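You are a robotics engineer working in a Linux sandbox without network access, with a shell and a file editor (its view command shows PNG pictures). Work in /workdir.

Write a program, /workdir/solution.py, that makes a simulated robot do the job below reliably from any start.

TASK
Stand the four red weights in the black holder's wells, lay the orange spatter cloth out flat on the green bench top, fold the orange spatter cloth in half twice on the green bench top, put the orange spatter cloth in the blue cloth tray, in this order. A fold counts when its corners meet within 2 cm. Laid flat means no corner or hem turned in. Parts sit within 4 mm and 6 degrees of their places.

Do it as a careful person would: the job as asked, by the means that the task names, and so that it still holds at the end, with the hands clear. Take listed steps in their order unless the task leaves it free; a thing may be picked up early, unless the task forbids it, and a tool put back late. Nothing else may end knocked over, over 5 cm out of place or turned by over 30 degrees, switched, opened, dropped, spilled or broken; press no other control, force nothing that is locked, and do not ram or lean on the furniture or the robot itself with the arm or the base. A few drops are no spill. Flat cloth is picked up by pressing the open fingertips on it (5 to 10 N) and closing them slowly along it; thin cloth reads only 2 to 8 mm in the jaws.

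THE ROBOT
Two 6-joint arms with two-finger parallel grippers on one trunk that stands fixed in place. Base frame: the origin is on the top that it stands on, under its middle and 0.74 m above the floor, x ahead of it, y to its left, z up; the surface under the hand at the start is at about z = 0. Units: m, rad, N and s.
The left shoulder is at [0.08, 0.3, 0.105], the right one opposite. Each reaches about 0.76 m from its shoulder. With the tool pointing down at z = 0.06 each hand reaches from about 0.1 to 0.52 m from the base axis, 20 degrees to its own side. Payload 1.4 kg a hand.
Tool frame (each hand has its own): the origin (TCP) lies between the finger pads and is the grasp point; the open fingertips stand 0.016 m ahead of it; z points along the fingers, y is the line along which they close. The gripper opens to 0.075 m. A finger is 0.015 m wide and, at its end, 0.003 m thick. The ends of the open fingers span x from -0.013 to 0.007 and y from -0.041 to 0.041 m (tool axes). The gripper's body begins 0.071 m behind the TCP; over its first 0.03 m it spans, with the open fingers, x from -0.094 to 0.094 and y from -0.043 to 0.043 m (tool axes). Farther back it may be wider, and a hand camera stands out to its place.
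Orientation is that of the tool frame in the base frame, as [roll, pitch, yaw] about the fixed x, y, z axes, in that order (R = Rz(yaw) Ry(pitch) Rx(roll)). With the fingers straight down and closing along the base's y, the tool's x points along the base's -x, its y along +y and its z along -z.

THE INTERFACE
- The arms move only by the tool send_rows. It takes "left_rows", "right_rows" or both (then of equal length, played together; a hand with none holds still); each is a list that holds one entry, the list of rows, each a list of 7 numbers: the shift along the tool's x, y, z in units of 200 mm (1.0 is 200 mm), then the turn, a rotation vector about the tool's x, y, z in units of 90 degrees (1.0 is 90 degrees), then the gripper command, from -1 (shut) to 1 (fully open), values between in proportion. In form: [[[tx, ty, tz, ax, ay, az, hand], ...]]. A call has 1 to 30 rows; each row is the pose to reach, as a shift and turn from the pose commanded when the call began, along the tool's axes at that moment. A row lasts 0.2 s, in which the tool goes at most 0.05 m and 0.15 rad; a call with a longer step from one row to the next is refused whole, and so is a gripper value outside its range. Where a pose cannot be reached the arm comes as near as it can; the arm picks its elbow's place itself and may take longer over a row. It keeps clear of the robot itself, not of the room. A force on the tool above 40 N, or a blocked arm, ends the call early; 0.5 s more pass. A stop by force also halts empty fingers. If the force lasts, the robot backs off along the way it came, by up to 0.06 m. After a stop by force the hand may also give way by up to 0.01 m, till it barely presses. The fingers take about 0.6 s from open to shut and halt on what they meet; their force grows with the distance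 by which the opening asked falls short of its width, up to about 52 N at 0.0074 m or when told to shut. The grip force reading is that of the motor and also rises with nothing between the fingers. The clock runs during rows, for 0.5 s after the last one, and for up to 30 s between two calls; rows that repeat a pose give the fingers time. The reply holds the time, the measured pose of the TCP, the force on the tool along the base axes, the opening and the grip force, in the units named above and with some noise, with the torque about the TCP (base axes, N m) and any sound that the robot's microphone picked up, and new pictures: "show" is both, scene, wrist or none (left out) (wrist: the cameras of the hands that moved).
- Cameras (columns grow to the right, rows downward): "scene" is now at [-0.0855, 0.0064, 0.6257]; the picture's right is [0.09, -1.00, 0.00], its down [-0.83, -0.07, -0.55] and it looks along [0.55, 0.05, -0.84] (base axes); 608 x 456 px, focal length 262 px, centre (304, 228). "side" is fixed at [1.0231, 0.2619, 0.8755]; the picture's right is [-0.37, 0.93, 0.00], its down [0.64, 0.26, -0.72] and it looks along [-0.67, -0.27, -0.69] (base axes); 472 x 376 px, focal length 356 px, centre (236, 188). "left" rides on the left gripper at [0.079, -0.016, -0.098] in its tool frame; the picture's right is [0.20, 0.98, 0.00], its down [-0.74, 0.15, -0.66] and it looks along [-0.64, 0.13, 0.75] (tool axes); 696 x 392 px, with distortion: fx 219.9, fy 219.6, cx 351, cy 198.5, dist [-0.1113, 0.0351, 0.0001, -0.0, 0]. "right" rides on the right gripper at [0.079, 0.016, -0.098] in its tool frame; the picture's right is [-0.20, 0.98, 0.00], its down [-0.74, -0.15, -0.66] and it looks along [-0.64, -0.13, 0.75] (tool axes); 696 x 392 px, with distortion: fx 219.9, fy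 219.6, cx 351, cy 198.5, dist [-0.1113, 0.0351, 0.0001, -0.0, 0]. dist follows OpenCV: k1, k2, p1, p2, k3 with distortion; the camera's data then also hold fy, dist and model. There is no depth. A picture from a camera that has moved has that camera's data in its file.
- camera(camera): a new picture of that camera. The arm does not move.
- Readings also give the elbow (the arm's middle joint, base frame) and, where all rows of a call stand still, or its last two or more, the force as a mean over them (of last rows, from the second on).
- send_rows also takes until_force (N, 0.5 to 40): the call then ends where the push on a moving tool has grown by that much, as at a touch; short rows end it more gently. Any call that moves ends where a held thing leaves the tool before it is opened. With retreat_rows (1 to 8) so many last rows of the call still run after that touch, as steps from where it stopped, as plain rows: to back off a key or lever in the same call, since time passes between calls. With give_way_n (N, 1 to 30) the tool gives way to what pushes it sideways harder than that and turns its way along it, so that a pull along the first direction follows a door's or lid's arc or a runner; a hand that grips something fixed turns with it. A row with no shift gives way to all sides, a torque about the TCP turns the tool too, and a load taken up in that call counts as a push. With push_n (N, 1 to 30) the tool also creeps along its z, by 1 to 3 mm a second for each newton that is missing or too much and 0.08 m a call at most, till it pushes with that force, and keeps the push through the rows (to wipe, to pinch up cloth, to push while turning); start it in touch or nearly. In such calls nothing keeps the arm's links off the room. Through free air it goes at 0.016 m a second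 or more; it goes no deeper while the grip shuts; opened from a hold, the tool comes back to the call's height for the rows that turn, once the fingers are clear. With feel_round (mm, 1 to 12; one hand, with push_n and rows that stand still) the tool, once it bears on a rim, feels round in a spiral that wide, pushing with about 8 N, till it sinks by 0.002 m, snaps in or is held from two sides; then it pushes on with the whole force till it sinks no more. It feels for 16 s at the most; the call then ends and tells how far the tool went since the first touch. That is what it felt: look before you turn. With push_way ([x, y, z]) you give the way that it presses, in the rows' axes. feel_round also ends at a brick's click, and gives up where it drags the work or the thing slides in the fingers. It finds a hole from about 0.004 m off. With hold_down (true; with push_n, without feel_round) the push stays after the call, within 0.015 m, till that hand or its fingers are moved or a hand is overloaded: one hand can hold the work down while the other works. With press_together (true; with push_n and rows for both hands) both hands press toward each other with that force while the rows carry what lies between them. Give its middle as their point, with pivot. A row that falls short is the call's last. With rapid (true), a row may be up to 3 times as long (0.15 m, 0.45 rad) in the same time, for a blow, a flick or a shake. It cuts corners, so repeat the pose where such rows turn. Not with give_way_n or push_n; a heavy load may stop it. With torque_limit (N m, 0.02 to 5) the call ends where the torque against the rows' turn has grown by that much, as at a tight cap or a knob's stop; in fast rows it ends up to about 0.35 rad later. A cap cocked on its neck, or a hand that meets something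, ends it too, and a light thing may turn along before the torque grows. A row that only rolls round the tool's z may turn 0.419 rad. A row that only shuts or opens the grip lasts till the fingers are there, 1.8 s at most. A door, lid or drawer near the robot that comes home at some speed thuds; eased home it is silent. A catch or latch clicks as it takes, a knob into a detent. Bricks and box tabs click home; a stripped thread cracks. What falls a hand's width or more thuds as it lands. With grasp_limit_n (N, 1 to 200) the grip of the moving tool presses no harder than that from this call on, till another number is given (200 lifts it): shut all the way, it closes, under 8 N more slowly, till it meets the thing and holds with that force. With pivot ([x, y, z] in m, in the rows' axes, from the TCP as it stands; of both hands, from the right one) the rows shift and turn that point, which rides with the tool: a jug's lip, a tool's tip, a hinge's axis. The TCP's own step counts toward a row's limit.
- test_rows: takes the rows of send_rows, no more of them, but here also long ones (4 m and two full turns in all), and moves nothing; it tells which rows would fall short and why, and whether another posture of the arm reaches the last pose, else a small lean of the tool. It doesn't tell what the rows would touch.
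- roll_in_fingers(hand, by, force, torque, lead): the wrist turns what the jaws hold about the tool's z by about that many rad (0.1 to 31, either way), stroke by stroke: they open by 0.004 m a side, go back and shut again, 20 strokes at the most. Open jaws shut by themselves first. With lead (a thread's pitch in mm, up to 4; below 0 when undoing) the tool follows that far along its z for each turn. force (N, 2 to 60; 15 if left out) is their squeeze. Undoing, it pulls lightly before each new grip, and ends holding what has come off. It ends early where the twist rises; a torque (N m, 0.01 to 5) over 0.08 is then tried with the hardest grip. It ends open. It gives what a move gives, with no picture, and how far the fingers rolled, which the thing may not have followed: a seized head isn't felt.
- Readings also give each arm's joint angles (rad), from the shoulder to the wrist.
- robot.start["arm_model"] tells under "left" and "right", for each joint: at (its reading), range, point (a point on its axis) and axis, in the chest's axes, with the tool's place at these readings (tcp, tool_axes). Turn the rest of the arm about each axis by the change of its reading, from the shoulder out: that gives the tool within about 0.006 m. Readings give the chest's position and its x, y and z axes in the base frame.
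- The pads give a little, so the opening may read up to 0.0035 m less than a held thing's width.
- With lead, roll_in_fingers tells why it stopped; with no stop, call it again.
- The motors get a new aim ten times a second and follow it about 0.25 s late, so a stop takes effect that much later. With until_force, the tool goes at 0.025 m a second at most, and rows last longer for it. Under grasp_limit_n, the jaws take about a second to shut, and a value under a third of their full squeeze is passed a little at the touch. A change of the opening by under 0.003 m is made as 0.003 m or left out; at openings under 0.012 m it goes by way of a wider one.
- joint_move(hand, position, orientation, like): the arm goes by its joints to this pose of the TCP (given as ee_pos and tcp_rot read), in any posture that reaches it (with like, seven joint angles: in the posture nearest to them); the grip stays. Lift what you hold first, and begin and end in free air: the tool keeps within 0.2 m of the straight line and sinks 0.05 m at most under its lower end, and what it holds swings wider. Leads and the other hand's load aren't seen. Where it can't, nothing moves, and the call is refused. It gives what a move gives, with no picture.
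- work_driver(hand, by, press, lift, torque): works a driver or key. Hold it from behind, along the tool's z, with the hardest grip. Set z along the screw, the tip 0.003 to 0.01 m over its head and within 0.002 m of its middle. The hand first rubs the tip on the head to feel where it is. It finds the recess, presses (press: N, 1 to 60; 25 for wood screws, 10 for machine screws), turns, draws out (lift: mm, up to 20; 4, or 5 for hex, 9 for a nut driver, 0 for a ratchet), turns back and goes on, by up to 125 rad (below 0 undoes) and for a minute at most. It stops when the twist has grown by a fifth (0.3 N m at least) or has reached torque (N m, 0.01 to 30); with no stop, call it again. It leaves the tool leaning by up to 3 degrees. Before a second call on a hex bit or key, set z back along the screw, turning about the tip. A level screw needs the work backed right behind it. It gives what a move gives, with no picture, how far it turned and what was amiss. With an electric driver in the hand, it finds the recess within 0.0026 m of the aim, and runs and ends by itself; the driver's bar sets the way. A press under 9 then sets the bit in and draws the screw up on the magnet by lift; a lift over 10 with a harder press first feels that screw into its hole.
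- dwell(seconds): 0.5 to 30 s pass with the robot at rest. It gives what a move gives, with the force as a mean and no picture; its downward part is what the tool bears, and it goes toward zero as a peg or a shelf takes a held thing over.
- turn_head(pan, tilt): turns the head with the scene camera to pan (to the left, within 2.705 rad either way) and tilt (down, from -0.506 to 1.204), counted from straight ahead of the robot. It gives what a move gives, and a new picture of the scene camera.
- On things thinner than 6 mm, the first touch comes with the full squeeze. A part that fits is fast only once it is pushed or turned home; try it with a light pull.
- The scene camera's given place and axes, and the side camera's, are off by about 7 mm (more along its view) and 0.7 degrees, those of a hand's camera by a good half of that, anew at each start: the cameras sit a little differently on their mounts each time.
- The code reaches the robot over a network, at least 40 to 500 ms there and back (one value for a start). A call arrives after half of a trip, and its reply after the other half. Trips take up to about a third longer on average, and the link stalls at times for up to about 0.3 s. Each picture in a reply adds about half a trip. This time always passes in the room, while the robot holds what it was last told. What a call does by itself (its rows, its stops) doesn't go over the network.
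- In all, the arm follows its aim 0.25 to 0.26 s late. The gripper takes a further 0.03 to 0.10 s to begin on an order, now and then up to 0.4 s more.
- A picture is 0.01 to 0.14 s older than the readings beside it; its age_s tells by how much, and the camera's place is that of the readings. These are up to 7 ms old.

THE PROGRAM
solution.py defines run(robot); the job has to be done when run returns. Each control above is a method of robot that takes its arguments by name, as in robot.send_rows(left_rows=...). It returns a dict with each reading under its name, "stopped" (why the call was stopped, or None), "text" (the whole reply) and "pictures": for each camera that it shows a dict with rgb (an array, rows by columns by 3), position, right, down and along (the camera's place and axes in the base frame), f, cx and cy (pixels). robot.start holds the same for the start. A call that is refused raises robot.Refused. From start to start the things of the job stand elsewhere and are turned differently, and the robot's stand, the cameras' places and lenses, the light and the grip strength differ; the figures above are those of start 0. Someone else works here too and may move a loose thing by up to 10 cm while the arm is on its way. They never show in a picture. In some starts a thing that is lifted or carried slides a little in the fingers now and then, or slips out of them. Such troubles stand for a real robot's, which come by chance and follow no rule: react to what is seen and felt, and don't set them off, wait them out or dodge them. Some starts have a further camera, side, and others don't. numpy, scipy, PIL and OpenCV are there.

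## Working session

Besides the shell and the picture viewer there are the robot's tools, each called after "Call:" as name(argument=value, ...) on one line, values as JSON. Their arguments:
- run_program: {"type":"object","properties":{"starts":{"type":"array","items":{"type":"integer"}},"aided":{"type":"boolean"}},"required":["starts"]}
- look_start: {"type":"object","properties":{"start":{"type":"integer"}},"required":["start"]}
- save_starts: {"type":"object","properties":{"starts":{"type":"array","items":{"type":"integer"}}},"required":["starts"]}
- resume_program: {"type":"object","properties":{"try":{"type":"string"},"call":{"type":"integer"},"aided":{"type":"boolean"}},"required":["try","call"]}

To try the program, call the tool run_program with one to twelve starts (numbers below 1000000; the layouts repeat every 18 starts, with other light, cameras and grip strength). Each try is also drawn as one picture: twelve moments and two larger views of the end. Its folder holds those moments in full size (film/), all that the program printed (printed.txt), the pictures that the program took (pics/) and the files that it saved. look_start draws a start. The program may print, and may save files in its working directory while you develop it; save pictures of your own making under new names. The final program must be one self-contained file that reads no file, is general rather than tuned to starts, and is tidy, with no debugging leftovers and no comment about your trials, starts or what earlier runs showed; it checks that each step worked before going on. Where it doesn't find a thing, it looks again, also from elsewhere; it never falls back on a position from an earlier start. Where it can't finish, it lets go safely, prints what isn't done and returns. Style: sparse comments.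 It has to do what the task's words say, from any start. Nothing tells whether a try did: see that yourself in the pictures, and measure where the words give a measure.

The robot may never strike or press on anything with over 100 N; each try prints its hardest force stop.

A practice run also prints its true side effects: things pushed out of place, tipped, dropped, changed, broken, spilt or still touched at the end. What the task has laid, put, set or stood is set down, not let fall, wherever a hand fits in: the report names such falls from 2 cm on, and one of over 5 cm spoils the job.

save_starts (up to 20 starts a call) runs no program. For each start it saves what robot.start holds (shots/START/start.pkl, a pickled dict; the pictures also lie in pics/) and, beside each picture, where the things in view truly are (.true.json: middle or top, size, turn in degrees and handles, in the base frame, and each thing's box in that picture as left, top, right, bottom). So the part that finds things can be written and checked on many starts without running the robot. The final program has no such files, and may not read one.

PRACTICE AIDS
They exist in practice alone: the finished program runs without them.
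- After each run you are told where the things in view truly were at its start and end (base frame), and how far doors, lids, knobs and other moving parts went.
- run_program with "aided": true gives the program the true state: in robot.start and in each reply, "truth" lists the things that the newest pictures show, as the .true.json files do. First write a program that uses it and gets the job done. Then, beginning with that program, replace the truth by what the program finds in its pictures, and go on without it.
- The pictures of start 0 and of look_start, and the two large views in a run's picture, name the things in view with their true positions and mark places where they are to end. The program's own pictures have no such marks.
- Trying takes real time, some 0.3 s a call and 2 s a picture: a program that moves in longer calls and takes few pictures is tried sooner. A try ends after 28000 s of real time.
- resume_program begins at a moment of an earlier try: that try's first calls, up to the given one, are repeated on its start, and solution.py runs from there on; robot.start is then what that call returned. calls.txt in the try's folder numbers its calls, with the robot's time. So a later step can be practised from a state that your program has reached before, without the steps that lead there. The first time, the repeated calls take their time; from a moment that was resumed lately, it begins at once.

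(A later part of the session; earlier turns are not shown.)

```bash
cd /workdir; cat src/6_cloth.py
```

```text
# ---------------------------------------------------------------- the cloth

HALF, NEARLY_OPEN = CLOTH_SIDE / 2, .55 * CLOTH_SIDE ** 2
WHOLE_RANGE = CLOTH_SIDE - .016, CLOTH_SIDE + .018
FOLDED_RANGE, PACKET_RANGE = (HALF - .035, HALF + .014), (HALF - .065, HALF + .025)
PLEATED_RANGE = CLOTH_SIDE - .18, CLOTH_SIDE + .018
ONE_RIDGE = .0028  # a pinch that is thicker holds more than one layer

Grip = namedtuple('Grip', 'cost tip inward offset axes')


class Cloth:
    """Spreads, folds and stows the cloth; a picture after each step decides what comes next."""

    def __init__(self, rig, bench):
        self.rig, self.bench, self.hands = rig, bench, Hands(rig)
        self.folds = 0
        self.shortcuts = self.shifts = self.turned_corners = self.mishaps = 0
        self.missed, self.closed_side = [], np.pi

    def put_away(self):
        for _ in range(60):
            view, patch = self.find()
            sheet = Sheet(view, patch)
            if self.folds == 2 and self.is_stowed(sheet):
                return
            try:
                self.advance(patch, sheet)
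                self.mishaps = 0
            except Stopped:
                self.mishaps += 1
                self.set_down()
        raise Unfinished('the cloth does not lie folded twice in the tray')

    def find(self):
        """The whole tray is in view only while its arm stretches out behind."""
        for heading in 1.45, 1., 1.9:
            self.rig.park(*self.rig.arms, heading=heading)
            if self.folds == 2:
                self.rig.park(self.bench.tray_arm, heading=heading + .6, reach=.37)
            view = self.bench.survey()
            for arm in self.rig.arms:
                arm.obstacles = self.bench.obstacles
            patch = Patch(view)
            if patch.area > .004 and (self.bench.tray_seen or self.folds < 2):
                return view, patch
        raise Unfinished('the cloth or the tray is not to be seen on the bench')

    def is_stowed(self, sheet):
        """A packet that will go no further in may lean on the rim."""
        return self.is_packet(sheet) and outside(self.bench.tray, .06 if self.shifts < 3 else .09, sheet.centre) < 0

    def is_packet(self, sheet):
        if self.bench.in_tray(sheet.centre):
            narrowed = np.r_[sheet.depths, sheet.widths] < HALF - .04
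            return self.shifts < 5 and narrowed.sum() < 2 and sheet.measures(PACKET_RANGE, PACKET_RANGE, .025)
        return sheet.measures(FOLDED_RANGE, FOLDED_RANGE, .022)

    def advance(self, patch, sheet):
        if self.mishaps >= 4:
            self.folds = self.shifts = self.mishaps = 0
            self.spread(patch)
        elif sheet.measures(WHOLE_RANGE, WHOLE_RANGE, .016):
            self.folds = 0
            if not self.shift(sheet) and not self.fold(sheet):
                self.spread(patch)
        elif self.folds and sheet.is_about(FOLDED_RANGE, WHOLE_RANGE, .018):
            self.folds = 1
            if not self.turn_strip(sheet):
                self.fold(sheet)
        elif self.folds == 1 and self.shifts < 3 and sheet.measures(PLEATED_RANGE, PACKET_RANGE, .03):
            self.shifts += 1
            self.smooth(sheet)
        elif self.folds == 2 and self.is_packet(sheet):
            self.closed_side = nearest_side(sheet.yaw, self.closed_side)
            if self.bench.in_tray(sheet.centre) or not self.line_up(sheet):
                self.stow(sheet)
        elif self.overhangs(patch) and self.shifts < 2:
            self.shifts += 1
            self.draw_back(patch)
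        else:
            self.folds = self.shifts = 0
            self.spread(patch)

    def set_down(self):
        """After a mishap, lays what is still held back on the bench."""
        rig, hands = self.rig, self.hands
        held = [arm for arm in rig.arms if hands.holds(arm)]
        aloft = any(arm.pose[0][2] > .07 or arm.pose[0][0] > self.bench.edge for arm in held)
        keeper = max(held, key=lambda arm: -abs(arm.base[1] - self.place[1])) if aloft else None
        others = [arm for arm in rig.arms if arm is not keeper]
        rig.rise(*others)
        if keeper:
            rig.park(*others)
            hands.roll[keeper] = np.clip(-keeper.q[5] * keeper.axes[5] @ keeper.tcp_axes[:, 2], -1.6, 1.6)
            try:
                hands.carry({keeper: (at(self.place + [.08, 0], .42), None)},
                            {keeper: (np.array([.24, self.place[1] + .04 * keeper.side, .035]), None)}, pace=.03)
                hands.let_go(keeper)
            except Stopped:
                rig.rise(keeper)
        rig.park(*rig.arms)

    @property
    def place(self):
        """Where the middle of the flat cloth belongs."""
        return np.array([self.bench.edge - HALF - .025, np.clip(0., *self.bench.lane(HALF + .035))])

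    def shift(self, sheet):
        """Slides the flat cloth to its place, unless it is there or will not come nearer."""
        off = norm(sheet.corners - square(self.place, 0., CLOTH_SIDE)).max()
        tight = self.bench.room(sheet.corners) < 0 or sheet.corners[:, 0].max() > self.bench.edge - .004
        if off < (.02 if tight or self.mishaps else .08) or self.shifts >= 2:
            self.shifts = 0
            return False
        self.shifts += 1
        self.draw(at(sheet.centre, sheet.yaw), at(self.place, 0.))
        return True

    def draw(self, pose, goal):
        """Both hands press on near the hem that goes first."""
        way = 1 if goal[0] > pose[0] + .01 else -1
        spots = np.array([(way * (HALF - inset), aside) for inset in (.05, .075, .1, .13) for aside in (.11, .06, .16)])
        self.hands.slide({arm: self.hands.stroke(arm, np.array([pose, goal]), spots * [1, arm.side]) for arm in self.rig.arms})

    # -------- spreading

    def spread(self, patch):
        """Lays the cloth out by two neighbouring corners, which mostly come by way of two opposite ones."""
        hands, (x, y) = self.hands, self.place
        hem, diagonal = self.open_corners(patch)
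        self.shortcuts = self.shortcuts + 1 if hem or diagonal else 0
        if hem:
            self.take(hem)
        else:
            self.take_apex(*self.take_opposite(patch, diagonal))
        span = hands.stretch(x - .02, y, .42)
        if not .72 * CLOTH_SIDE < span < 1.07 * CLOTH_SIDE:
            raise Stopped('these are not neighbouring corners')
        self.lay_out(span - .005)

    def grip_near(self, arm, tip, inward, flat):
        """The best pinch at a tip. A flat corner creases best alongside a hem; after a miss the other way is tried."""
        misses = sum(norm(tip - other) < .03 for other in self.missed)
        flat, deeper, options = flat != misses % 2, .005 * min(3, misses), []
        for twist in np.pi * arm.side * np.array((.25, .75) if flat else (0., 1.)):
            ridge = np.sign(np.cos(twist)) * towards(bearing(inward) + twist)
            offset = (.041 + deeper) * inward - .012 * ridge if flat else (.035 + deeper) * inward
            cost, axes = self.hands.stance(arm, tip + offset, bearing(inward) + twist, .15 if flat else .6)
            fingers = tip + offset + np.outer([-.03, 0, .03], across(ridge))
            walls = min(outside(self.bench.holder, HOLDER.top[0], fingers).min(), self.bench.edge + .005 - fingers[:, 0].max())
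            barred = axes is None or self.on_rim(tip + offset, axes, .014)
            options.append(Grip(np.inf if barred else cost + 10 * (walls < .004) + 2 * misses, tip, inward, offset, axes))
        return min(options, key=lambda grip: grip.cost)

    def on_rim(self, point, axes, margin):
        """Whether a pinch might take hold of the tray as well."""
        fingers = point + np.outer(np.linspace(-.025, .025, 6), unit(axes[:2, 1]))
        return np.abs(outside(self.bench.tray, TRAY.top[0] - .006, fingers)).min() < margin

    def open_corners(self, patch):
        """Of a cloth that lies nearly open, grips at the ends of a whole hem and of a diagonal, its neater end first."""
        hems, diagonals, grips, flaws = [], [], {}, {}
        for ahead, arm in itertools.product((1, -1), self.rig.arms) if patch.area > NEARLY_OPEN and self.shortcuts < 2 else ():
            tip, flaws[ahead, arm] = patch.corner([ahead, arm.side])
            grips[ahead, arm] = self.grip_near(arm, tip, patch.inward(tip), True)
        for (ahead, arm), (other_ahead, other) in itertools.permutations(grips, 2):
            pair = {arm: grips[ahead, arm], other: grips[other_ahead, other]}
            span, cost = norm(pair[arm].tip - pair[other].tip), pair[arm].cost + pair[other].cost
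            if ahead == other_ahead and -.025 < span - CLOTH_SIDE < .03:
                hems.append((cost + 20 * abs(span - CLOTH_SIDE) - ahead, pair))
            elif other is self.apex_arm(arm) and span > 1.22 * CLOTH_SIDE and flaws[ahead, arm] < .014:
                diagonals.append((cost + 50 * flaws[ahead, arm] + 10 * (np.sqrt(2) * CLOTH_SIDE - span), pair))
        return [min(options + [(3.5, None)], key=lambda option: option[0])[1] for options in (hems, diagonals)]

    def take_opposite(self, patch, diagonal):
        """The lowest point of a cloth that hangs by a corner is the opposite one. Gives the hand to hold on, and the span."""
        hands = self.hands
        if diagonal:
            self.take(diagonal)
            return next(iter(diagonal)), hands.stretch(*self.place, .34)
        arm = self.take_tip(patch)
        for _ in range(4):
            self.take_far_end(arm)
            span = hands.stretch(*self.place, .34)
            if span > 1.16 * CLOTH_SIDE:
                return arm, span
            hands.let_go(arm)
            self.rig.park(arm)
            arm = self.rig.other(arm)
        raise Stopped('opposite corners were not found')

    def take_tip(self, patch):
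        """Of a cloth that lies nearly open, the near corners are the least likely to be twisted."""
        middle, flat = patch.points.mean(0), patch.area > NEARLY_OPEN
        tips = sorted(((fill - 2 * norm(tip - middle) + .4 * flat * tip[0], tip, patch.inward(tip)) for tip, fill in patch.tips()),
                      key=lambda option: option[0])[:5]
        tips += [(1., point, unit(middle - point)) for point in patch.rim[::len(patch.rim) // 4]]
        options = [(rank + .08 * (arm is self.bench.holder_arm), arm, self.grip_near(arm, tip, inward, flat))
                   for rank, tip, inward in tips for arm in self.rig.arms]
        _, arm, grip = min(options, key=lambda option: option[0] + .15 * option[2].cost)
        self.take({arm: grip})
        return arm

    def take(self, grips, jaw=.04, thickest=.02):
        """Pinches just inside each tip, as the hand's own picture shows it."""
        hands = self.hands
        self.missed += [grip.tip for grip in grips.values()]
        if any(grip.cost == np.inf for grip in grips.values()):
            raise Stopped('out of reach')
        poses = {arm: (grip.tip + grip.offset, grip.axes) for arm, grip in grips.items()}
        for arm, view in hands.hover(poses).items():
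            grip = grips[arm]
            patch = Patch(view, grip.tip, (.11, .11))
            if not len(patch.points) or norm(patch.points - poses[arm][0]).min() > .02:
                raise Stopped('the cloth is not where it was')
            tips = [tip for tip, _ in patch.tips() if norm(tip - grip.tip) < .03 and patch.inward(tip) @ grip.inward > .5]
            if tips:
                tip = min(tips, key=lambda tip: norm(tip - grip.tip))
                change = bearing(patch.inward(tip)) - bearing(grip.inward)
                poses[arm] = tip + turn(UP * change)[:2, :2] @ grip.offset, grip.axes
            if self.on_rim(*poses[arm], .008):
                raise Stopped('the tray is in the way')
            hands.twist[arm] = bearing(-grip.axes[:, 0]) - bearing(grip.inward)
        hands.pinch(poses, jaw, widths=(.0003, thickest))
        del self.missed[-len(grips):]

    def take_second(self, arm, tip, patch, flat, *pinch):
        """Takes a tip while the other hand holds on; tells whether that worked."""
        rig = self.rig
        try:
            self.take({arm: self.grip_near(arm, tip, patch.inward(tip), flat)}, *pinch)
            return True
        except Stopped:
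            self.hands.confirm([rig.other(arm)])
            if arm.adrift or arm.goal[0][2] < .1:
                rig.rise(arm)
                rig.park(arm)
            return False

    def take_far_end(self, arm):
        """Lets the cloth hang from one hand and draws it out along the bench; the other hand takes its end."""
        hands, bench, length = self.hands, self.bench, .55
        x = bench.edge - .04 * (arm is bench.tray_arm)
        top = np.array([x - .17, bench.off_holder(np.clip(self.place[1], -.04, .07) - .1 * arm.side, .2), .52])
        hands.carry({arm: (at(bench.tray, .45) if bench.in_tray(arm.goal[0]) else at(.7 * arm.goal[0] + .3 * top, .22), None)})
        for attempt in range(4):
            end = np.array([x - .08, top[1] + .95 * length * arm.side, .33 * length])
            hands.carry({arm: (top, None)}, rest=4)
            hands.carry({arm: (at(top, .93 * length), None)}, {arm: (end, -arm.side * np.pi / 2)}, rest=1)
            patch = Patch(self.rig.look())
            rim = patch.rim[(end[1] - patch.rim[:, 1]) * arm.side > .18]
            if len(rim):
                tip = rim[np.argmax(norm(rim - end[:2]))]
                if self.take_second(self.rig.other(arm), tip, patch, attempt % 2):
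                    return
            length = np.clip(norm(at(tip, 0) - end) if len(rim) else 0., .34, .55)
        raise Stopped('no second corner could be taken')

    def apex_line(self, arm):
        return self.bench.off_holder(arm.side * (max(arm.side * self.place[1], -.02) - .02), .29)

    def apex_arm(self, keeper):
        other = self.rig.other(keeper)
        return other if self.apex_line(other) * other.side > -.1 else keeper

    def take_apex(self, keeper, span):
        """Draws the doubled triangle in over the bench's edge; one hand lets go and takes the upper corner at its apex."""
        hands, edge, arm = self.hands, self.bench.edge, self.apex_arm(keeper)
        y, span = self.apex_line(arm), min(span - .005, .495)
        hands.carry_both([(edge - .03, .33), (edge + .035, .28), (edge + .035, .19)], y, span, pace=.03, rest=2)
        hands.carry_both([(edge - .06, .12), (.25, .1)], y, span, pace=.03)
        hands.carry({arm: (np.array([.23, y + .11 * arm.side, .04]), None)})
        hands.let_go(arm)
        self.rig.park(arm)
        for jaw in .04, .03, .024, .03:
            patch = Patch(self.rig.look())
            rim = patch.rim[(np.abs(patch.rim[:, 1] - y) < .2) & (norm(patch.rim - self.rig.other(arm).goal[0][:2]) > .22)]
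            if len(rim) and self.take_second(arm, rim[np.argmax(rim[:, 0])], patch, True, jaw, ONE_RIDGE):
                return
        raise Stopped('the third corner could not be taken')

    def lay_out(self, span):
        """Swings the lower hem in and lays the cloth away from it, so that the held corners drop over the bench's edge."""
        hands, edge, y = self.hands, self.bench.edge, self.place[1]
        x = max(edge - .335, .24)
        swing = [(x + .08, .435), (x + .04, .44), (x, .44), (x, .41), (x + .02, .37)]
        for attempt in range(3):
            down = np.linspace((x + .05, .33), (edge - .01, .08), 11), np.linspace((edge, .065), (edge + .07 - .02 * attempt, .035), 4)
            hands.carry_both([(x + .12, .435)], y, span, .7, pace=.025, rest=4)
            hands.carry_both(np.vstack([swing, *down]), y, span, .7, pace=.06, rapid=True, rest=1)
            patch = Patch(self.rig.look(), (edge - .25, y), (.24, .35))
            if patch.area > .25 * CLOTH_SIDE ** 2:
                hem = self.near_hem(patch, y)
                if hem.max() < edge - .285 or attempt and np.median(hem) < edge - .265 and patch.area > .5 * CLOTH_SIDE ** 2:
                    return hands.let_go(*self.rig.arms)
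        raise Stopped('the cloth has not opened')

    @staticmethod
    def near_hem(patch, y):
        return np.array([patch.points[np.abs(patch.points[:, 1] - y - aside) < .004, 0].min(initial=1.)
                         for aside in np.linspace(-.12, .12, 13)])

    def overhangs(self, patch):
        at_edge = patch.rim[patch.rim[:, 0] > self.bench.edge - .008, 1]
        return patch.area > .4 * CLOTH_SIDE ** 2 and len(at_edge) > 0 and np.ptp(at_edge) > .2

    def draw_back(self, patch):
        y = np.percentile(patch.points[:, 1], [3, 97]).mean()
        hem = self.near_hem(patch, y)
        yaw = np.clip(np.median(hem[:7] - hem[6:]) / .12, -.2, .2)
        self.draw(np.array([np.percentile(hem, 60) + HALF, y, yaw]), at(self.place - [.015, 0], 0.))

    # -------- folding: lifted by its middle line, the cloth hangs with its corners together

    def fold(self, sheet):
        """Folds the cloth across its yaw, unless the hands' pictures show a corner turned in."""
        hands, grips = self.hands, {}
        least = hands.least_lean(sheet.widths.mean())
        for arm in self.rig.arms:
            point = self.side_middle(arm, sheet)
            grips[arm] = point, hands.upright(arm, point, sheet.yaw - arm.side * np.pi / 2, least)
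        views = hands.hover({arm: (point + [0, .012 * arm.side], R) for arm, (point, R) in grips.items()})
        for arm, (point, R) in grips.items():
            grips[arm] = point - sheet.drift(views[arm], self.bench.boxes), R
        if not self.folds and max(sheet.turned_in(views[arm], k + arm.side + 1)
                                  for arm in views for k in (0, 1)) > .0125 + .002 * self.turned_corners:
            self.turned_corners += 1
            return False
        jaw, force = (OPEN, 15.) if self.folds else (.05, 40.)
        hands.pinch(grips, jaw, (force,), (.0003, .008), lambda gathered: self.misses(sheet, gathered))
        left, right = map(hands.standing, self.rig.arms)
        span, middle = norm(left - right) + .01, (left + right) / 2
        hands.together(hands.abreast(at(middle + [.02, 0], .12), sheet.yaw, span, 0., .02),
                       hands.abreast(at(middle + [.05, 0], .27), 0., span, .3))
        self.folds, self.closed_side, self.shortcuts = self.folds + 1, np.pi, 0
        self.lay_fold(span, middle[1])
        return True

    def side_middle(self, arm, sheet):
        """Doubled cloth is pinched a little beyond its middle, since the far half gains length as it is laid down."""
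        right, left = sheet.corners[:2].mean(0), sheet.corners[2:].mean(0)
        middle, bow = (left, sheet.bows[2]) if arm.side > 0 else (right, sheet.bows[0])
        return middle + arm.side * (.018 - bow) * unit(right - left) + .0015 * self.folds * towards(sheet.yaw)

    def misses(self, sheet, gathered):
        """How far the fingertips stand from the middle between the hems; once they have gathered cloth, only lengthwise."""
        view, way = self.rig.look(), towards(sheet.yaw)
        sheet = sheet.gathered(view, gathered)
        points = {arm: self.hands.standing(arm, view) for arm in self.rig.arms}
        misses = {arm: self.side_middle(arm, sheet) - point for arm, point in points.items() if point is not None}
        return {arm: miss @ way * way if gathered else miss for arm, miss in misses.items()}

    def lay_fold(self, span, y):
        """Draws the hanging halves in over the bench's edge, which keeps their hems from turning under."""
        hands, edge = self.hands, self.bench.edge

        def steps(*path):
            return [hands.abreast([edge + x, y, z], 0., span, tilt, pace) for x, z, tilt, pace in path]

        hands.together(*steps((-.075, .27, .5, .03), (.035, .25, .7, .03), (.04, .13, .7, .03)), rest=2)
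        hands.together(*steps((-.025, .05, .7, .02), (-.115, .035, .6, .02), (-.235, .025, .5, .02), (-.265, .02, .5, .01)), rest=1)
        away = steps((-.295, .028, .5, .008), (-.295, .07, .5, .04))
        self.rig.move({arm: [Step(jaw=arm.width * 2.5 + .01), *(step[arm] for step in away)] for arm in self.rig.arms}, rest=0)

    def turn_strip(self, sheet):
        """Turns the strip lengthwise, unless it lies so; the hands then stand abreast for the second fold too."""
        rig, hands, bench = self.rig, self.hands, self.bench
        axis = (sheet.yaw + np.pi / 2 * (sheet.widths[0] > sheet.depths[0])) % np.pi
        if np.sin(axis) < .2 + .1 * self.shifts and sheet.corners[:, 0].max() < bench.edge + .005 * self.shifts:
            self.shifts = 0
            return False
        self.shifts += 1
        options, shares = [], np.linspace(0, 1, 9)[:, None]
        for far, ahead, aside in itertools.product(rig.arms, (0., .03), (0., .025, -.025)):
            start = at(sheet.centre, axis - np.pi * (far is rig.right))
            goal = np.array([self.place[0], np.clip(-.05 * far.side, *bench.lane(HALF / 2 + .035, .07)), 0.])
            path = start + shares * (goal - start) + np.sin(np.pi * shares) * [ahead, aside, 0]
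            room = min(bench.room(cloth_outline(square(pose, pose[2], (CLOTH_SIDE, HALF)))[1][:, :2]) for pose in path[1:])
            options.append((abs(start[2]) + ahead + abs(aside) - 30 * min(room, .008) + 30 * goal[1] * far.side, far, path))
        for _, far, path in sorted(options, key=lambda option: option[0]):
            strokes = {far: hands.stroke(far, path, [(.12, 0.), (.1, 0.), (.08, 0.)]),
                       rig.other(far): hands.stroke(rig.other(far), path, [(-.13, 0.), (-.11, 0.), (-.09, 0.)], .4)}
            if all(strokes.values()):
                break
        hands.slide(strokes)
        return True

    def smooth(self, sheet):
        """Draws the ends of a pleated strip apart; the near one goes first, which makes room for the other hand."""
        hands, x, (near_y, far_y) = self.hands, self.place[0], (sheet.corners[[0, 1], 1] + sheet.corners[[3, 2], 1]) / 2

        def stroke(arm, y, start, end, way, least_lean):
            for inset in .05, .065, .08, .095:
                with suppress(Stopped):
                    return [(point, hands.upright(arm, point, -arm.side, least_lean))
                            for point in np.array([(start - way * inset, y), (x + way * (end - inset), y)])]
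            raise Stopped('out of reach')

        near, far = sorted(self.rig.arms, key=lambda arm: -arm.side * near_y)
        poses = stroke(near, near_y, sheet.corners[[0, 3], 0].mean(), HALF, -1, .5)
        hands.slide({near: poses})
        start = Patch(self.rig.look()).rim[:, 0].max(initial=x)
        hands.slide({near: poses[1:] * 2, far: stroke(far, far_y, start, HALF + .025, 1, -.6)})

    # -------- into the tray

    @property
    def way_in(self):
        return nearest_side(self.bench.tray[2], self.bench.tray_arm.side * np.pi / 2)

    def line_up(self, sheet):
        """Turns and slides the packet till its last fold faces the tray squarely, unless it does."""
        bench, arm, way = self.bench, self.bench.tray_arm, towards(self.way_in)
        angle, options = wrap(self.way_in - self.closed_side), []
        for back, aside in itertools.product((.3, .33, .36), (0., .03, .06)):
            goal = bench.tray[:2] - back * way
            goal[0] = np.clip(goal[0], .24, bench.edge - .14)
            path = np.linspace(at(sheet.centre, 0.), at(goal, angle), 7)
            path[:, 1] -= arm.side * aside * np.sin(np.linspace(0, np.pi, 7))
            room = min(bench.room(cloth_outline(square(pose, pose[2] + sheet.yaw, HALF + .015))[1][:, :2]) for pose in path[1:])
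            options.append((back + aside - 20 * min(room, .005), path))
        paths = [path for _, path in sorted(options, key=lambda option: option[0])]
        off = paths[0][-1, :2] - sheet.centre
        if abs(angle) < .15 and abs(off @ across(way)) < .03 and abs(off @ way) < .07 or self.shifts >= 3:
            self.shifts = 0
            return False
        self.shifts += 1
        self.hands.slide({arm: next(filter(None, (self.hands.stroke(arm, path, [(0., 0.)]) for path in paths)), None)}, OPEN)
        self.closed_side += angle
        return True

    def stow(self, sheet):
        """Draws the packet in by its last fold, which wraps all layers; a ridge along the pull keeps them from shifting."""
        rig, hands, bench, arm = self.rig, self.hands, self.bench, self.bench.tray_arm
        lead, way = towards(self.closed_side), towards(self.way_in)
        front = sheet.corners[np.argsort(sheet.corners @ lead)[2:]].mean(0)
        point, inside = front - .022 * lead, bench.in_tray(sheet.centre)
        skew = self.hauling_skew((point, self.closed_side), *((bench.tray[:2] + ahead * way, self.way_in) for ahead in (-.15, .082)))

        def step(point, heading, height, tilt=0., pace=.02):
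            upright = hands.upright(arm, point, heading + skew)
            options = [turn(at(across(towards(heading)), 0) * -less) @ upright for less in np.linspace(tilt, 0, 4)]
            R = next((R for R in options if arm.reaches(hands.touching(point, R, height), R)), upright)
            return Step(hands.touching(point, R, height), R, press=0., pace=pace)

        def steps_in(*path):
            return [step(bench.tray[:2] + ahead * towards(self.way_in), self.way_in, *rest) for ahead, *rest in path]

        R = step(point, self.closed_side, 0.).R
        view = hands.hover({arm: (point, R)}, .06)[arm]
        point = point - sheet.drift(view, bench.boxes)
        hands.pinch({arm: (point, R)}, OPEN, (20.,))
        steps, higher = [step(point + .01 * lead, self.closed_side, .05, .2, .01)], 0.
        for ahead in () if inside else (-.16, -.11, -.04):
            tray = bench.tray
            rig.go(arm, *steps, *steps_in((ahead, .075 + higher, .3)))
            hands.confirm([arm])
            bench.survey()
            steps, higher = [], min(higher + .03 * (norm(bench.tray[:2] - tray[:2]) > .006), .09)
        rig.go(arm, *steps, *steps_in((.045, .05, .3), (.074, .02, .1), (.082, .006, 0., .006)), Step(press=7., rows=2))
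        hands.confirm([arm])
        rig.grip([arm], np.linspace(.012, OPEN, 5), 200.)
        rig.go(arm, Step(press=0.), Step(arm.goal[0] + .06 * UP, pace=.015))
        self.closed_side, self.shifts = self.way_in, self.shifts + 1

    def hauling_skew(self, *poses):
        """The least turn of the hand against the pull, forwards or backwards, that lets it reach each point and heading."""
        for skew, flip in itertools.product(sorted(np.arange(-.6, .65, .1), key=abs), (0., np.pi)):
            with suppress(Stopped):
                for point, heading in poses:
                    self.hands.upright(self.bench.tray_arm, point, heading + skew + flip)
                return skew + flip
        raise Stopped('out of reach')
```

```bash
cd /workdir; cat src/4_weights.py; cat src/7_main.py
```

```text
# ---------------------------------------------------------------- weights

CARRY_HEIGHT = .037


class Weights:
    """Stands the weights in the wells, one at a time, guided by the hand's camera."""

    def __init__(self, rig, bench):
        self.rig, self.bench, self.arm = rig, bench, bench.holder_arm
        self.seated, self.tried = set(), []
        self.foot = self.lean = None

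    def stand_all(self):
        rig = self.rig
        for _ in range(24):
            rig.park(*rig.arms)
            found = self.find(self.bench.survey(), 20)
            wells = self.bench.wells
            self.seated = {k for k in self.seated if any(norm(xy - wells[k]) < .02 for xy in found)}
            if len(self.seated) == 4:
                return
            try:
                loose = self.loose(found) or self.search()
                if loose:
                    xy = min(loose, key=lambda xy: norm(xy - self.bench.holder[:2]) + .1 * self.tries_at(xy))
                    self.fetch(xy, found)
            except Stopped:
                rig.rise(self.arm)
        raise Unfinished('not all weights stand in the wells')

    def find(self, view, least):
        found = []
        for blob in view.blobs('red', least):
            high, low = (np.median(view.on_level(blob, z), 0) for z in (.02, .01))
            if norm(low - self.bench.holder[:2]) < .6:
                found.append(high if self.on_holder(high) else low)
        return found

    def on_holder(self, xy):
        return outside(self.bench.holder, HOLDER.top[0], xy) < .008

    def tries_at(self, xy):
        return sum(norm(xy - other) < .025 for other in self.tried)

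    def loose(self, found):
        return [xy for xy in found if all(norm(xy - self.bench.wells[k]) > .02 for k in self.seated)]

    def search(self):
        arm = self.arm
        for heading in (-.5, 0., .5, 1.):
            heading *= -arm.side
            step = at(arm.base + .36 * towards(heading), .15), tool(heading, .3)
            loose = self.loose(self.find(self.rig.go(arm, *self.rig.route(arm, *step), look=True), 60))
            if loose:
                return loose
        return []

    def axes_at(self, xy):
        """The hand's axes, swivelled where its camera would meet the arm's base."""
        arm = self.arm
        options = [tool(arm.heading(xy) + swivel * arm.side, self.lean) for swivel in (0, -.5, .5, -1., 1., -1.4, 1.4)]
        inner = at(xy - .008 * unit(xy - arm.base), KNOB_HEIGHT)
        return next((R for R in options if arm.has_room(inner, R)), options[0])

    def hand_at(self, xy, z, back=0.):
        R = self.axes_at(xy)
        return at(xy, z) - back * R[:, 2], R

    def holding_at(self, xy, z):
        R = self.axes_at(xy)
        return at(xy, z) - R @ self.foot, R

    def lean_for(self, xy):
        for self.lean in np.arange(.07, 1.9, .07):
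            if all(self.arm.reaches(*self.hand_at(xy + .01 * unit(xy - self.arm.base), z)) for z in (.03, .09)):
                return
        raise Unfinished('a weight is out of reach')

    def fetch(self, xy, found):
        rig, arm, tries = self.rig, self.arm, self.tries_at(xy)
        self.tried.append(xy)
        for attempt in range(4):
            self.lean_for(xy)
            steps = rig.route(arm, *self.hand_at(xy, KNOB_HEIGHT, .055))
            view = rig.go(arm, *steps[-1 if attempt else 0:], Step(jaw=.052), look=True)
            near = self.loose(self.find(view, 120))
            if not near:
                return
            xy, aimed = min(near, key=lambda other: norm(other - xy)), xy
            if norm(xy - aimed) < .015:
                break
        else:
            return
        wells = self.bench.wells
        if self.on_holder(xy):
            if not self.check(view, norm(wells - xy).argmin()):
                self.pull_out(xy, *posture_of(view, xy, WELL_FLOOR), tries)
            return
        foot, count = self.foot_in(view, xy)
        if count < 12 or tries % 2:
            centre, axis = posture_of(view, xy, 0.)
            if axis[2] < .5:
                cramped = outside(self.bench.holder, HOLDER.top[0], centre[:2]) < .04
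                return self.move_aside(centre, axis, 0.) if tries % 3 == 2 * (not cramped) else self.stand_up(centre, axis)
        others = [other for other in found + near if norm(other - xy) > .03]
        rest = np.mean(self.loose(others) + [xy], 0)
        free = [k for k in set(range(4)) - self.seated if arm.reaches(*self.hand_at(wells[k], KNOB_HEIGHT + WELL_FLOOR))]
        if not self.grip(foot):
            return
        if free:
            k = max(free, key=lambda k: norm(wells[k] - rest))
            self.carry(wells[k], others)
            self.seat(k)
        else:
            self.set_aside()

    def pull_out(self, xy, centre, axis, tries):
        """Takes a weight off the holder: by its disc if it lies, by its knob if it is wedged in a well."""
        if (axis[2] < .7) != (tries % 3 == 2):
            return self.move_aside(centre, axis, WELL_FLOOR)
        for lean in .01, 0., -.01:
            if self.grip(at(xy + lean * unit(xy - self.arm.base), WELL_FLOOR + .004), .005):
                return self.set_aside()

    def move_aside(self, centre, axis, ground):
        self.close_on(centre, axis, 200.)
        self.foot = self.arm.goal[1].T @ (at(centre, ground) - self.arm.pose[0])
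        return self.set_aside() if self.arm.width > DISC_HEIGHT else self.release()

    def stand_up(self, centre, axis):
        """Lifted by its knob in a light grip, a lying weight swings upright."""
        rig, arm = self.rig, self.arm
        try:
            self.close_on(centre + .034 * axis, axis, 4.5)
            p, inward = arm.goal[0], at(-.025 * unit(axis[:2]), 0)
            rig.go(arm, Step(at(p + inward / 2, .058), pace=.01), Step(at(p + inward, .062), pace=.01), Step(rows=3),
                   Step(at(p + inward, .045), pace=.006), rest=2)
        finally:
            rig.grip([arm], [.045, .045], 200.)
        self.release()

    def close_on(self, point, axis, force):
        """Shuts the fingers' ends on a point of a fallen weight, across its axis."""
        arm = self.arm
        roll = wrap(2 * (bearing(axis) - arm.heading(point))) / 2
        options = [tool(arm.heading(point), lean, roll + more) for lean in np.arange(0, .9, .1) for more in (0, -np.pi, np.pi)]
        R = next((R for R in options if all(arm.reaches(point - back * R[:, 2], R) for back in (0., .05))), options[0])
        self.rig.go(arm, Step(point - .06 * R[:, 2], R, .058), rest=0)
        self.approach(point - .009 * R[:, 2], R)
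        self.rig.grip([arm], [0.] * 3, force)

    @staticmethod
    def foot_in(view, xy):
        """A standing weight's foot, and how well it fits; its size in the picture tells how far the arm has sagged."""
        foot, count = fit_outlines(lambda x: [(view, disc_outline(x, view.place))], at(xy, .003), np.array([.008, .008, .004]),
                                   (6, 4, 2), search=10)
        return foot + (view.place - foot) * (np.clip(foot[2], -.001, .011) - foot[2]) / (view.place[2] - foot[2]), count[0]

    def approach(self, goal, R):
        aim = goal
        for _ in range(2):
            self.rig.go(self.arm, Step(aim - .025 * R[:, 2], R), Step(aim, pace=.01), rest=2)
            miss = goal - self.arm.pose[0]
            if norm(miss) < .0035:
                break
            aim = aim + miss

    def grip(self, foot, tolerance=.0025):
        rig, arm = self.rig, self.arm
        self.approach(*self.hand_at(foot[:2], foot[2] + KNOB_HEIGHT))
        rig.go(arm, Step(jaw=.02, rows=3), Step(jaw=0., rows=3))
        p, R = arm.pose
        self.foot = R.T @ (foot - p) * [1, 0, 1]
        if abs(arm.width - KNOB_WIDTH) > tolerance:
            self.release()
            return False
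        return True

    def carry(self, goal, others):
        """Goes round the other things, low over the bench, and over them only if there is no way round."""
        arm, view = self.arm, self.bench.view
        start = arm.pose[0][:2]
        cloth = np.argwhere(view.masks['orange'][::3, ::3])[:, ::-1] * 3.
        things = np.vstack([view.on_level(cloth, .02), np.reshape(others, (-1, 2))])
        things = things[norm(things - start) < .5]
        wanted = min(.044, norm(things - start).min(initial=1.) - .002)
        inner = min(.18, norm(np.array([start, goal]) - arm.base).min() - .012)
        grid = np.mgrid[-.2:.21:.02, -.2:.21:.02].reshape(2, -1).T + (start + goal) / 2
        paths = [[goal]] + [[via, goal] for via in grid[np.argsort(norm(grid - start) + norm(grid - goal))]]
        for path in paths:
            if all(gap_to_path(things, a, b) > wanted and gap_to_path(arm.base[None], a, b) > inner
                   and arm.reaches(*self.holding_at(b, CARRY_HEIGHT)) for a, b in zip([start] + path, path)):
                z = CARRY_HEIGHT
                break
        else:
            path, z = [goal], .062
        self.rig.go(arm, Step(arm.goal[0] + UP * (z - (arm.goal[0] + arm.goal[1] @ self.foot)[2]), pace=.015),
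                    *(Step(*self.holding_at(xy, z), pace=.025) for xy in path))
        if arm.width < KNOB_WIDTH / 2:
            raise Stopped('the weight slipped out')

    def set_aside(self):
        rig, arm = self.rig, self.arm
        chart = Chart(self.bench.view)
        spots = np.array([arm.base + reach * towards(heading)
                          for reach in (.24, .3, .36, .42) for heading in np.arange(-1.1, 1.15, .1)])
        spot = spots[np.argmax(np.minimum(chart.room(chart['green'] > .5, spots), .06) - .05 * norm(spots - arm.pose[0][:2]))]
        self.carry(spot, self.bench.wells[list(self.seated)])
        rig.go(arm, Step(*self.holding_at(spot, 0.), press=7., pace=.008), rest=3)
        self.release()

    def release(self):
        p, R = self.arm.goal
        return self.rig.go(self.arm, Step(press=0., rows=2), Step(jaw=min(OPEN, self.arm.width + .024), rows=4), Step(p + .015 * UP, pace=.01),
                           Step(p + .015 * UP - .03 * R[:, 2]), look=True)

    def holder_in(self, view):
        """The wells' floors as this picture shows them."""
        guess = np.r_[self.bench.holder, 0.]
        x, count = fit_outlines(lambda x: [(view, box_outline(HOLDER, x[:3], view.place, x[3]))], guess,
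                                np.array([.004, .004, .015, .002]), (8, 4, 2))
        x = x if count[0] >= 12 else guess
        return np.c_[wells_of(x), np.full(4, x[3] + WELL_FLOOR)]

    def offset(self, view, k):
        """From the held weight's foot to the floor of its well; None if it does not hang upright."""
        well = self.holder_in(view)[k]
        p, R = view.hand
        foot, count = fit_outlines(lambda x: [(view, disc_outline(x, view.place))], p + R @ self.foot, .003, (5, 3, 2),
                                   search=16)
        if count[0] >= 10:
            self.foot = R.T @ (foot - p)
        return well - (p + R @ self.foot) if count[0] >= 7 else None

    def seat(self, k):
        """Each correction comes down the same way again, so that the joints' friction repeats itself."""
        rig, arm = self.rig, self.arm
        depth, out = HOLDER.height - WELL_FLOOR, unit(self.bench.wells[k] - arm.base)
        aim, R = self.holding_at(self.bench.wells[k], HOLDER.height + .006)
        swing, lead = at(.006 * across(out), .02), at(.0013 * out + .0005 * arm.side * across(out), 0)
        looks = misses = 0
        while looks < 8 and misses < 3:
            view = rig.go(arm, Step(aim + swing, R, press=0.), Step(aim + .012 * UP, pace=.005), Step(aim, pace=.005),
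                          rest=2, look=True)
            offset = self.offset(view, k)
            if offset is None:
                break
            offset = offset + lead
            aim = aim + offset + (depth + .005) * UP
            if norm(offset[:2]) > .0011 + .0002 * looks or offset[2] > -depth - .0015:
                looks += 1
                continue
            seated = arm.pose[0] + offset
            rig.go(arm, Step(arm.goal[0] + at(offset[:2] / 2, offset[2]), pace=.005), rest=2)
            pushed = arm.pose[0] - seated
            if pushed[2] < .4 * depth:
                self.check(self.release(), k)
                return
            looks, misses = 0, misses + 1
            lead[:2] += np.clip(pushed[:2] / 3, -.0012, .0012)
            self.straighten()
        self.set_aside()

    def straighten(self):
        """A weight that has met a well's rim hangs tilted; pressing it on the holder's middle rights it."""
        arm = self.arm
        p, R = self.holding_at(self.bench.holder[:2], HOLDER.height)
        self.rig.go(arm, Step(at(arm.goal[0], p[2] + .018), pace=.01), Step(p + .018 * UP, R, pace=.02),
                    Step(p, pace=.006), Step(press=7., rows=2), Step(rows=2), Step(p + .02 * UP, press=0., pace=.01))

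    def check(self, view, k):
        """An upright weight fills its well with red, but for the part that its knob hides."""
        well = self.holder_in(view)[k]
        xy, count = fit_outlines(lambda x: [(view, disc_outline(at(x, well[2]), view.place, sunk=True))],
                                 well[:2], .004, (5, 3))
        chart = Chart(view, well[2] + DISC_HEIGHT, .0005, xy - .03, xy + .03)
        red = chart.points(np.argwhere(chart['red'] > .5)[:, ::-1]) - xy
        if count[0] >= 12 and norm(xy - well[:2]) < .004 and .55 < len(red) * chart.cell ** 2 / (np.pi * DISC_RADIUS ** 2) < .96:
            if norm(red.mean(0) - .005 * unit(view.place[:2] - xy)) < .003:
                self.seated.add(k)
        return k in self.seated


def run(robot):
    rig = Rig(robot)
    bench = Bench(rig)
    cloth = Cloth(rig, bench)
    left_to_do = ['stand the weights in the wells', 'spread the cloth, fold it twice and put it in the tray']
    try:
        bench.calibrate()
        weights = Weights(rig, bench)
        weights.stand_all()
        left_to_do.pop(0)
        cloth.put_away()
        left_to_do = ['stand the weights in the wells again']
        weights.stand_all()
        print('Done.')
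    except (Unfinished, Stopped) as problem:
        print(f'Stopped: {problem}. Not done: {"; ".join(left_to_do)}.')
        try:
            cloth.set_down()
        except Stopped as problem:
            print(f'The hands could not be parked: {problem}.')
```

```bash
cd /workdir; cat src/1_core.py
```

```text
"""Stands the weights in the holder, then spreads the cloth, folds it twice and lays it in the tray."""
import copy
import itertools
from collections import namedtuple
from contextlib import suppress

import cv2
import numpy as np
from scipy.ndimage import map_coordinates
from scipy.optimize import least_squares
from scipy.spatial.transform import Rotation

UP = np.array([0., 0., 1.])
TIP = .016
OPEN = .075


class Unfinished(Exception):
    pass


class Stopped(Exception):
    pass


# ---------------------------------------------------------------- geometry

def turn(vector):
    return cv2.Rodrigues(np.asarray(vector, float))[0]


def turn_of(R):
    return Rotation.from_matrix(R).as_rotvec()


def norm(v):
    return np.linalg.norm(v, axis=-1)


def unit(v):
    return v / np.maximum(norm(v), 1e-12)[..., None]


def bearing(v):
    return np.arctan2(v[1], v[0])


def towards(angle):
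    return np.array([np.cos(angle), np.sin(angle)])


def across(v):
    return np.stack([-v[..., 1], v[..., 0]], -1)


def wrap(angle):
    return (angle + np.pi) % (2 * np.pi) - np.pi


def nearest_side(yaw, angle):
    """Of the four bearings of a square's sides, the one nearest to an angle."""
    return angle + wrap(4 * (yaw - angle)) / 4


def at(xy, z):
    return np.array([xy[0], xy[1], z])


def tool(heading, lean=0., roll=0.):
    """Fingers down, leaning towards the heading and closing across it, then rolled about themselves."""
    return turn(UP * heading) @ turn([0, -lean, 0]) @ np.diag([-1., 1., -1.]) @ turn(-UP * roll)


def square(centre, yaw, size):
    """Corners of a rectangle, anticlockwise from the near right one."""
    return centre[:2] + np.array([[-1, -1], [1, -1], [1, 1], [-1, 1]]) * np.divide(size, 2) @ turn(UP * yaw)[:2, :2].T


def outside(pose, size, points):
    """How far points lie outside a square."""
    return np.abs((points - pose[:2]) @ turn(UP * pose[2])[:2, :2]).max(-1) - size / 2


def gap_to_path(points, a, b):
    share = np.clip((points - a) @ (b - a) / max((b - a) @ (b - a), 1e-9), 0, 1)
    return norm(points - a - share[:, None] * (b - a)).min(initial=1.)


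# ---------------------------------------------------------------- arms

Step = namedtuple('Step', 'p R jaw press rows pace', defaults=(None, None, None, None, 1, .04))


class Arm:
    """Kinematics of one arm, with the calibrated difference between its readings and the truth."""
    JOINTS = [0, 1, 3, 4, 5, 6]
    STIFFNESS = np.array([80., 80., 80., 20., 10., 10.])
    SAG = np.array([0., -.002, .002, -.002, 0., 0.])
    LAG, LAG_PER_REACH = np.array([.005, .004, .015, .017, .009, .01]), np.array([0., .04, 0., 0., 0., 0.])

    def __init__(self, name, start):
        model, chest = start['arm_model'][name], np.array(start['chest position'])
        self.name, self.side = name, 1 if name == 'left' else -1
        self.home = np.array(model['at'])[self.JOINTS]
        self.low, self.high = np.array(model['range'])[self.JOINTS].T
        self.low[2] = .42
        self.points = np.array(model['point'])[self.JOINTS] + chest
        self.axes = unit(np.array(model['axis'])[self.JOINTS])
        self.tcp = np.array(model['tcp']) + chest
        self.tcp_axes = Rotation.from_matrix(np.array(model['tool_axes']).T).as_matrix()
        self.base = self.points[0, :2]
        self.home_jacobian = self.chain(self.posture(at(self.base + [.34, 0], .1)))[2][:3]
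        self.error = np.zeros(9)
        self.way = np.zeros(6)
        self.jaw, self.press = OPEN, 0.
        self.obstacles = []
        self.read(start)
        self.rebase()
        camera = start['pictures'][name]
        p, R = self.reading
        self.lens_turn = Rotation.from_matrix(np.array([camera[k] for k in ('right', 'down', 'along')]) @ R).as_matrix()
        self.lens_place = R.T @ (camera['position'] - p)

    def posture(self, p):
        return np.array([bearing(p[:2] - self.base) * self.axes[0, 2], .4, 1.45, 1.2, 1.57, 0.])

    def links(self, q):
        R, t, points, axes = np.eye(3), np.zeros(3), [], []
        for axis, point, angle in zip(self.axes, self.points, q - self.home):
            points.append(R @ point + t)
            axes.append(R @ axis)
            Q = turn(axis * angle)
            t, R = t + R @ (point - Q @ point), R @ Q
        return np.array(points), np.array(axes), R @ self.tcp + t, R @ self.tcp_axes

    def chain(self, q):
        points, axes, p, R = self.links(q)
        return p, R, np.vstack([np.cross(axes, p - points).T, axes.T])

    def true(self, q, error=None):
        error = self.error if error is None else error
        p, R, J = self.chain(q + error[:6])
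        return p + error[6:9] - self.home_jacobian @ error[:6], R, J

    def solve(self, p, R, q=None, margin=.07, model=None):
        """Joint readings that put the tool at a pose, or as near as they can, and the miss."""
        q = self.posture(p) if q is None else q
        low, high = self.low + margin, self.high - margin
        for _ in range(25):
            now, axes, J = (model or self.true)(q)
            miss = np.r_[p - now, .1 * turn_of(R @ axes.T)]
            if norm(miss) < 5e-5:
                break
            J[3:] *= .1
            for _ in range(3):
                change = J.T @ np.linalg.solve(J @ J.T + 2e-5 * np.eye(6), miss)
                blocked = ((q <= low) & (change < 0)) | ((q >= high) & (change > 0))
                if not blocked.any():
                    break
                J[:, blocked] = 0
            q = np.clip(q + change / max(1., 2 * np.abs(change).max()), low, high)
            if norm(change) < 1e-4:
                break
        return q, norm(miss)

    def has_room(self, p, R):
        """Whether the wrist and the camera keep off the head's pole, the arm's base and the things on the bench."""
        lens, wrist = p + R @ self.lens_place, p - .1 * R[:, 2]
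        if min(norm(lens[:2]), norm((p - .185 * R[:, 2])[:2])) < .085:
            return False
        if any(lens[2] < height + .03 and outside(pose, size, lens[:2]) < .02 for pose, size, height in self.obstacles):
            return False
        return p[2] > .2 or norm(lens[:2] - self.base) > .1 and norm(wrist[:2] - self.base) > .115

    def reaches(self, p, R):
        return self.has_room(p, R) and self.solve(p, R)[1] < 5e-4

    def heading(self, p):
        return bearing(p[:2] - self.base)

    def read(self, reply):
        self.reading = (np.array(reply[self.name + '_ee_pos']),
                        Rotation.from_euler('xyz', reply[self.name + '_tcp_rot']).as_matrix())
        angles = np.array(reply[self.name + '_joint angles'])[self.JOINTS]
        self.q = self.solve(*self.reading, angles, -.1, self.chain)[0]
        self.width = reply[self.name + '_width']
        self.force = np.array(reply.get(self.name + '_mean force', reply[self.name + '_contact_force']))

    def rebase(self):
        """After a stop the commanded pose is only roughly known, until the arm is anchored again."""
        self.aim, self.goal_q, self.press, self.adrift = self.reading, self.q, 0., True

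    @property
    def pose(self):
        return self.true(self.q)[:2]

    @property
    def goal(self):
        return self.true(self.goal_q)[:2]

    def command(self, p, R, press):
        """The pose to ask for, so that the soft joints come to rest at p, R and press down."""
        q = self.solve(p, R, self.goal_q, .03)[0]
        self.way = np.clip(self.way + (q - self.goal_q) / .003, -1, 1)
        self.goal_q, self.press = q, press
        bend = -press * self.chain(q)[2][2] / self.STIFFNESS
        lag = self.LAG + self.LAG_PER_REACH * norm(p[:2] - self.base)
        return self.chain(np.clip(q + self.SAG + lag * self.way + bend, self.low, self.high))[:2]


class Rig:
    """Both arms and the cameras; moves are given in true base coordinates."""

    def __init__(self, robot):
        self.robot = robot
        self.left, self.right = self.arms = [Arm(name, robot.start) for name in ('left', 'right')]
        self.scene_error = np.zeros(6)
        self.views = {}

    def call(self, name, **arguments):
        try:
            reply = getattr(self.robot, name)(**arguments)
        except self.robot.Refused as refusal:
            raise Stopped(str(refusal))
        for arm in self.arms:
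            if arm.name + '_ee_pos' in reply:
                arm.read(reply)
        self.views = {arm: View(reply['pictures'][arm.name], arm) for arm in self.arms
                      if arm.name in reply.get('pictures', {})}
        return reply

    def look(self, arm=None):
        picture = self.call('camera', camera=arm.name if arm else 'scene')['pictures']
        return self.views[arm] if arm else View(picture['scene']).corrected(self.scene_error)

    def anchor(self, arm, p, R):
        """A move by the joints, after which the commanded pose is known again."""
        q = arm.solve(p, R)[0]
        aim = arm.chain(q)[:2]
        self.call('joint_move', hand=arm.name, position=aim[0].tolist(),
                  orientation=Rotation.from_matrix(aim[1]).as_euler('xyz').tolist(),
                  like=np.insert(q, 2, 0.).tolist())
        arm.aim, arm.goal_q, arm.press, arm.adrift = aim, q, 0., False

    def move(self, plans, look=False, rest=1, rapid=False):
        """Plays one list of steps for each arm, together."""
        tracks = {arm: [] for arm in plans}
        for steps in zip(*plans.values()):
            legs, count = [], 1
            for arm, step in zip(plans, steps):
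                p, R = arm.goal
                shift = np.zeros(3) if step.p is None else step.p - p
                twist = np.zeros(3) if step.R is None else turn_of(step.R @ R.T)
                legs.append((arm, step, p, R, shift, twist, arm.jaw, arm.press))
                count = max(count, step.rows, int(np.ceil(max(norm(shift) / step.pace, norm(twist) / (.36 if rapid else .12)))))
            for arm, step, p, R, shift, twist, jaw, press in legs:
                arm.jaw = jaw if step.jaw is None else step.jaw
                end = press if step.press is None else step.press
                for share in np.arange(1, count + 1) / count:
                    pose = arm.command(p + share * shift, turn(share * twist) @ R, press + share * (end - press))
                    tracks[arm].append((*pose, jaw + share * (arm.jaw - jaw) if step.rows > 1 else arm.jaw))
        self.play(tracks, look, rest, rapid)

    def go(self, arm, *steps, **options):
        self.move({arm: steps}, **options)
        return self.views.get(arm)

    def play(self, tracks, look, rest, rapid):
        rows, last = [], [arm.aim for arm in tracks]
        for row in zip(*tracks.values()):
            twists = [turn_of(new[1] @ old[1].T) for old, new in zip(last, row)]
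            parts = int(max(max(norm(new[0] - old[0]) / .049, norm(twist) / .148)
                            for old, new, twist in zip(last, row, twists)) / (3 if rapid else 1)) + 1
            rows += [[(old[0] + share * (new[0] - old[0]), turn(share * twist) @ old[1], new[2])
                      for old, new, twist in zip(last, row, twists)] for share in np.arange(1, parts + 1) / parts]
            last = row
        rows += rows[-1:] * rest
        while rows:
            count = 1
            while count < min(30, len(rows)) and all(
                    norm(turn_of(arm.aim[1].T @ row[1])) < 2.9 for arm, row in zip(tracks, rows[count])):
                count += 1
            batch, rows, arguments = rows[:count], rows[count:], {'rapid': True} if rapid else {}
            for i, arm in enumerate(tracks):
                p, R = arm.aim
                arguments[arm.name + '_rows'] = [[
                    [*(R.T @ (row[i][0] - p) / .2).tolist(), *(turn_of(R.T @ row[i][1]) / (np.pi / 2)).tolist(),
                     float(np.clip(2 * row[i][2] / OPEN - 1, -1, 1))] for row in batch]]
            self.send(tracks, show='wrist' if look and not rows else 'none', **arguments)
            for i, arm in enumerate(tracks):
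                arm.aim = batch[-1][i][:2]

    def send(self, arms, **arguments):
        try:
            reply = self.call('send_rows', **arguments)
            reason = reply['stopped'] or next((key for key in reply if 'out of reach' in key), None)
            if reason:
                raise Stopped(reason)
        except Stopped:
            for arm in arms:
                arm.rebase()
            raise

    def grip(self, arms, jaws, force):
        """Works the fingers alone; a new force makes shut fingers squeeze afresh."""
        rows = [[[0.] * 6 + [float(2 * jaw / OPEN - 1)] for jaw in jaws]]
        for arm in arms:
            arm.jaw = jaws[-1]
        self.send(arms, show='none', grasp_limit_n=force, **{arm.name + '_rows': rows for arm in arms})

    def other(self, arm):
        return self.right if arm is self.left else self.left

    def route(self, arm, p, R, height=.13):
        """Steps that rise, swing round the arm's base at a safe height and come down to a pose."""
        now, axes = arm.goal
        steps = []
        for share in (0, .25, .5, .75, 1):
            heading = arm.heading(now) + share * wrap(arm.heading(p) - arm.heading(now))
            reach = norm(now[:2] - arm.base) * (1 - share) + norm(p[:2] - arm.base) * share
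            point = at(arm.base + reach * towards(heading), max(height, now[2] + share * (p[2] - now[2])))
            ends = [turn(UP * (heading - arm.heading(x))) @ Q for x, Q in ((now, axes), (p, R))]
            rolls = [arm.solve(x, Q)[0][5] for x, Q in ((now, axes), (p, R))]
            spin = -arm.axes[5] @ arm.tcp_axes[:, 2] * (rolls[0] - rolls[1])
            twist = turn_of(ends[1] @ turn(-UP * spin) @ ends[0].T)
            Q = turn(share * twist) @ ends[0] @ turn(UP * spin * share)
            for lean in np.arange(0, .8, .1):
                leant = turn(lean * at(-across(towards(heading)), 0)) @ Q
                if arm.reaches(point, leant):
                    Q = leant
                    break
            steps.append(Step(point, Q, press=0.))
        return steps + [Step(p, R)]

    def park(self, *arms, heading=1.45, reach=.28):
        """Takes the hands out to the sides, clear of the bench and of the scene camera's view."""
        poses = {arm: (at(arm.base + reach * towards(heading * arm.side), .14), tool(heading * arm.side, .2)) for arm in arms}
        for group in [arms] + [[arm] for arm in arms] * 2:
            group = [arm for arm in group if norm(arm.goal[0] - poses[arm][0]) > .01]
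            try:
                self.move({arm: self.route(arm, *poses[arm]) for arm in group}, rest=0)
            except Stopped:
                self.rise(*group, let_go=False)
        for arm in arms * 2:
            if arm.adrift:
                with suppress(Stopped):
                    self.anchor(arm, *poses[arm])
        if any(arm.adrift for arm in arms):
            raise Stopped('an arm cannot get clear')

    def rise(self, *arms, let_go=True):
        """Gets up off the bench after a mishap, slantwise if straight up is barred."""
        for x, y in (0, 0), (.05, 0), (0, .05), (-.05, 0):
            with suppress(Stopped):
                return self.move({arm: [Step(jaw=max(arm.jaw, .045) if let_go else None, press=0., rows=4),
                                        Step(at(arm.goal[0] + [x, y * arm.side, 0], max(arm.goal[0][2], .1)), pace=.025)]
                                  for arm in arms})
```

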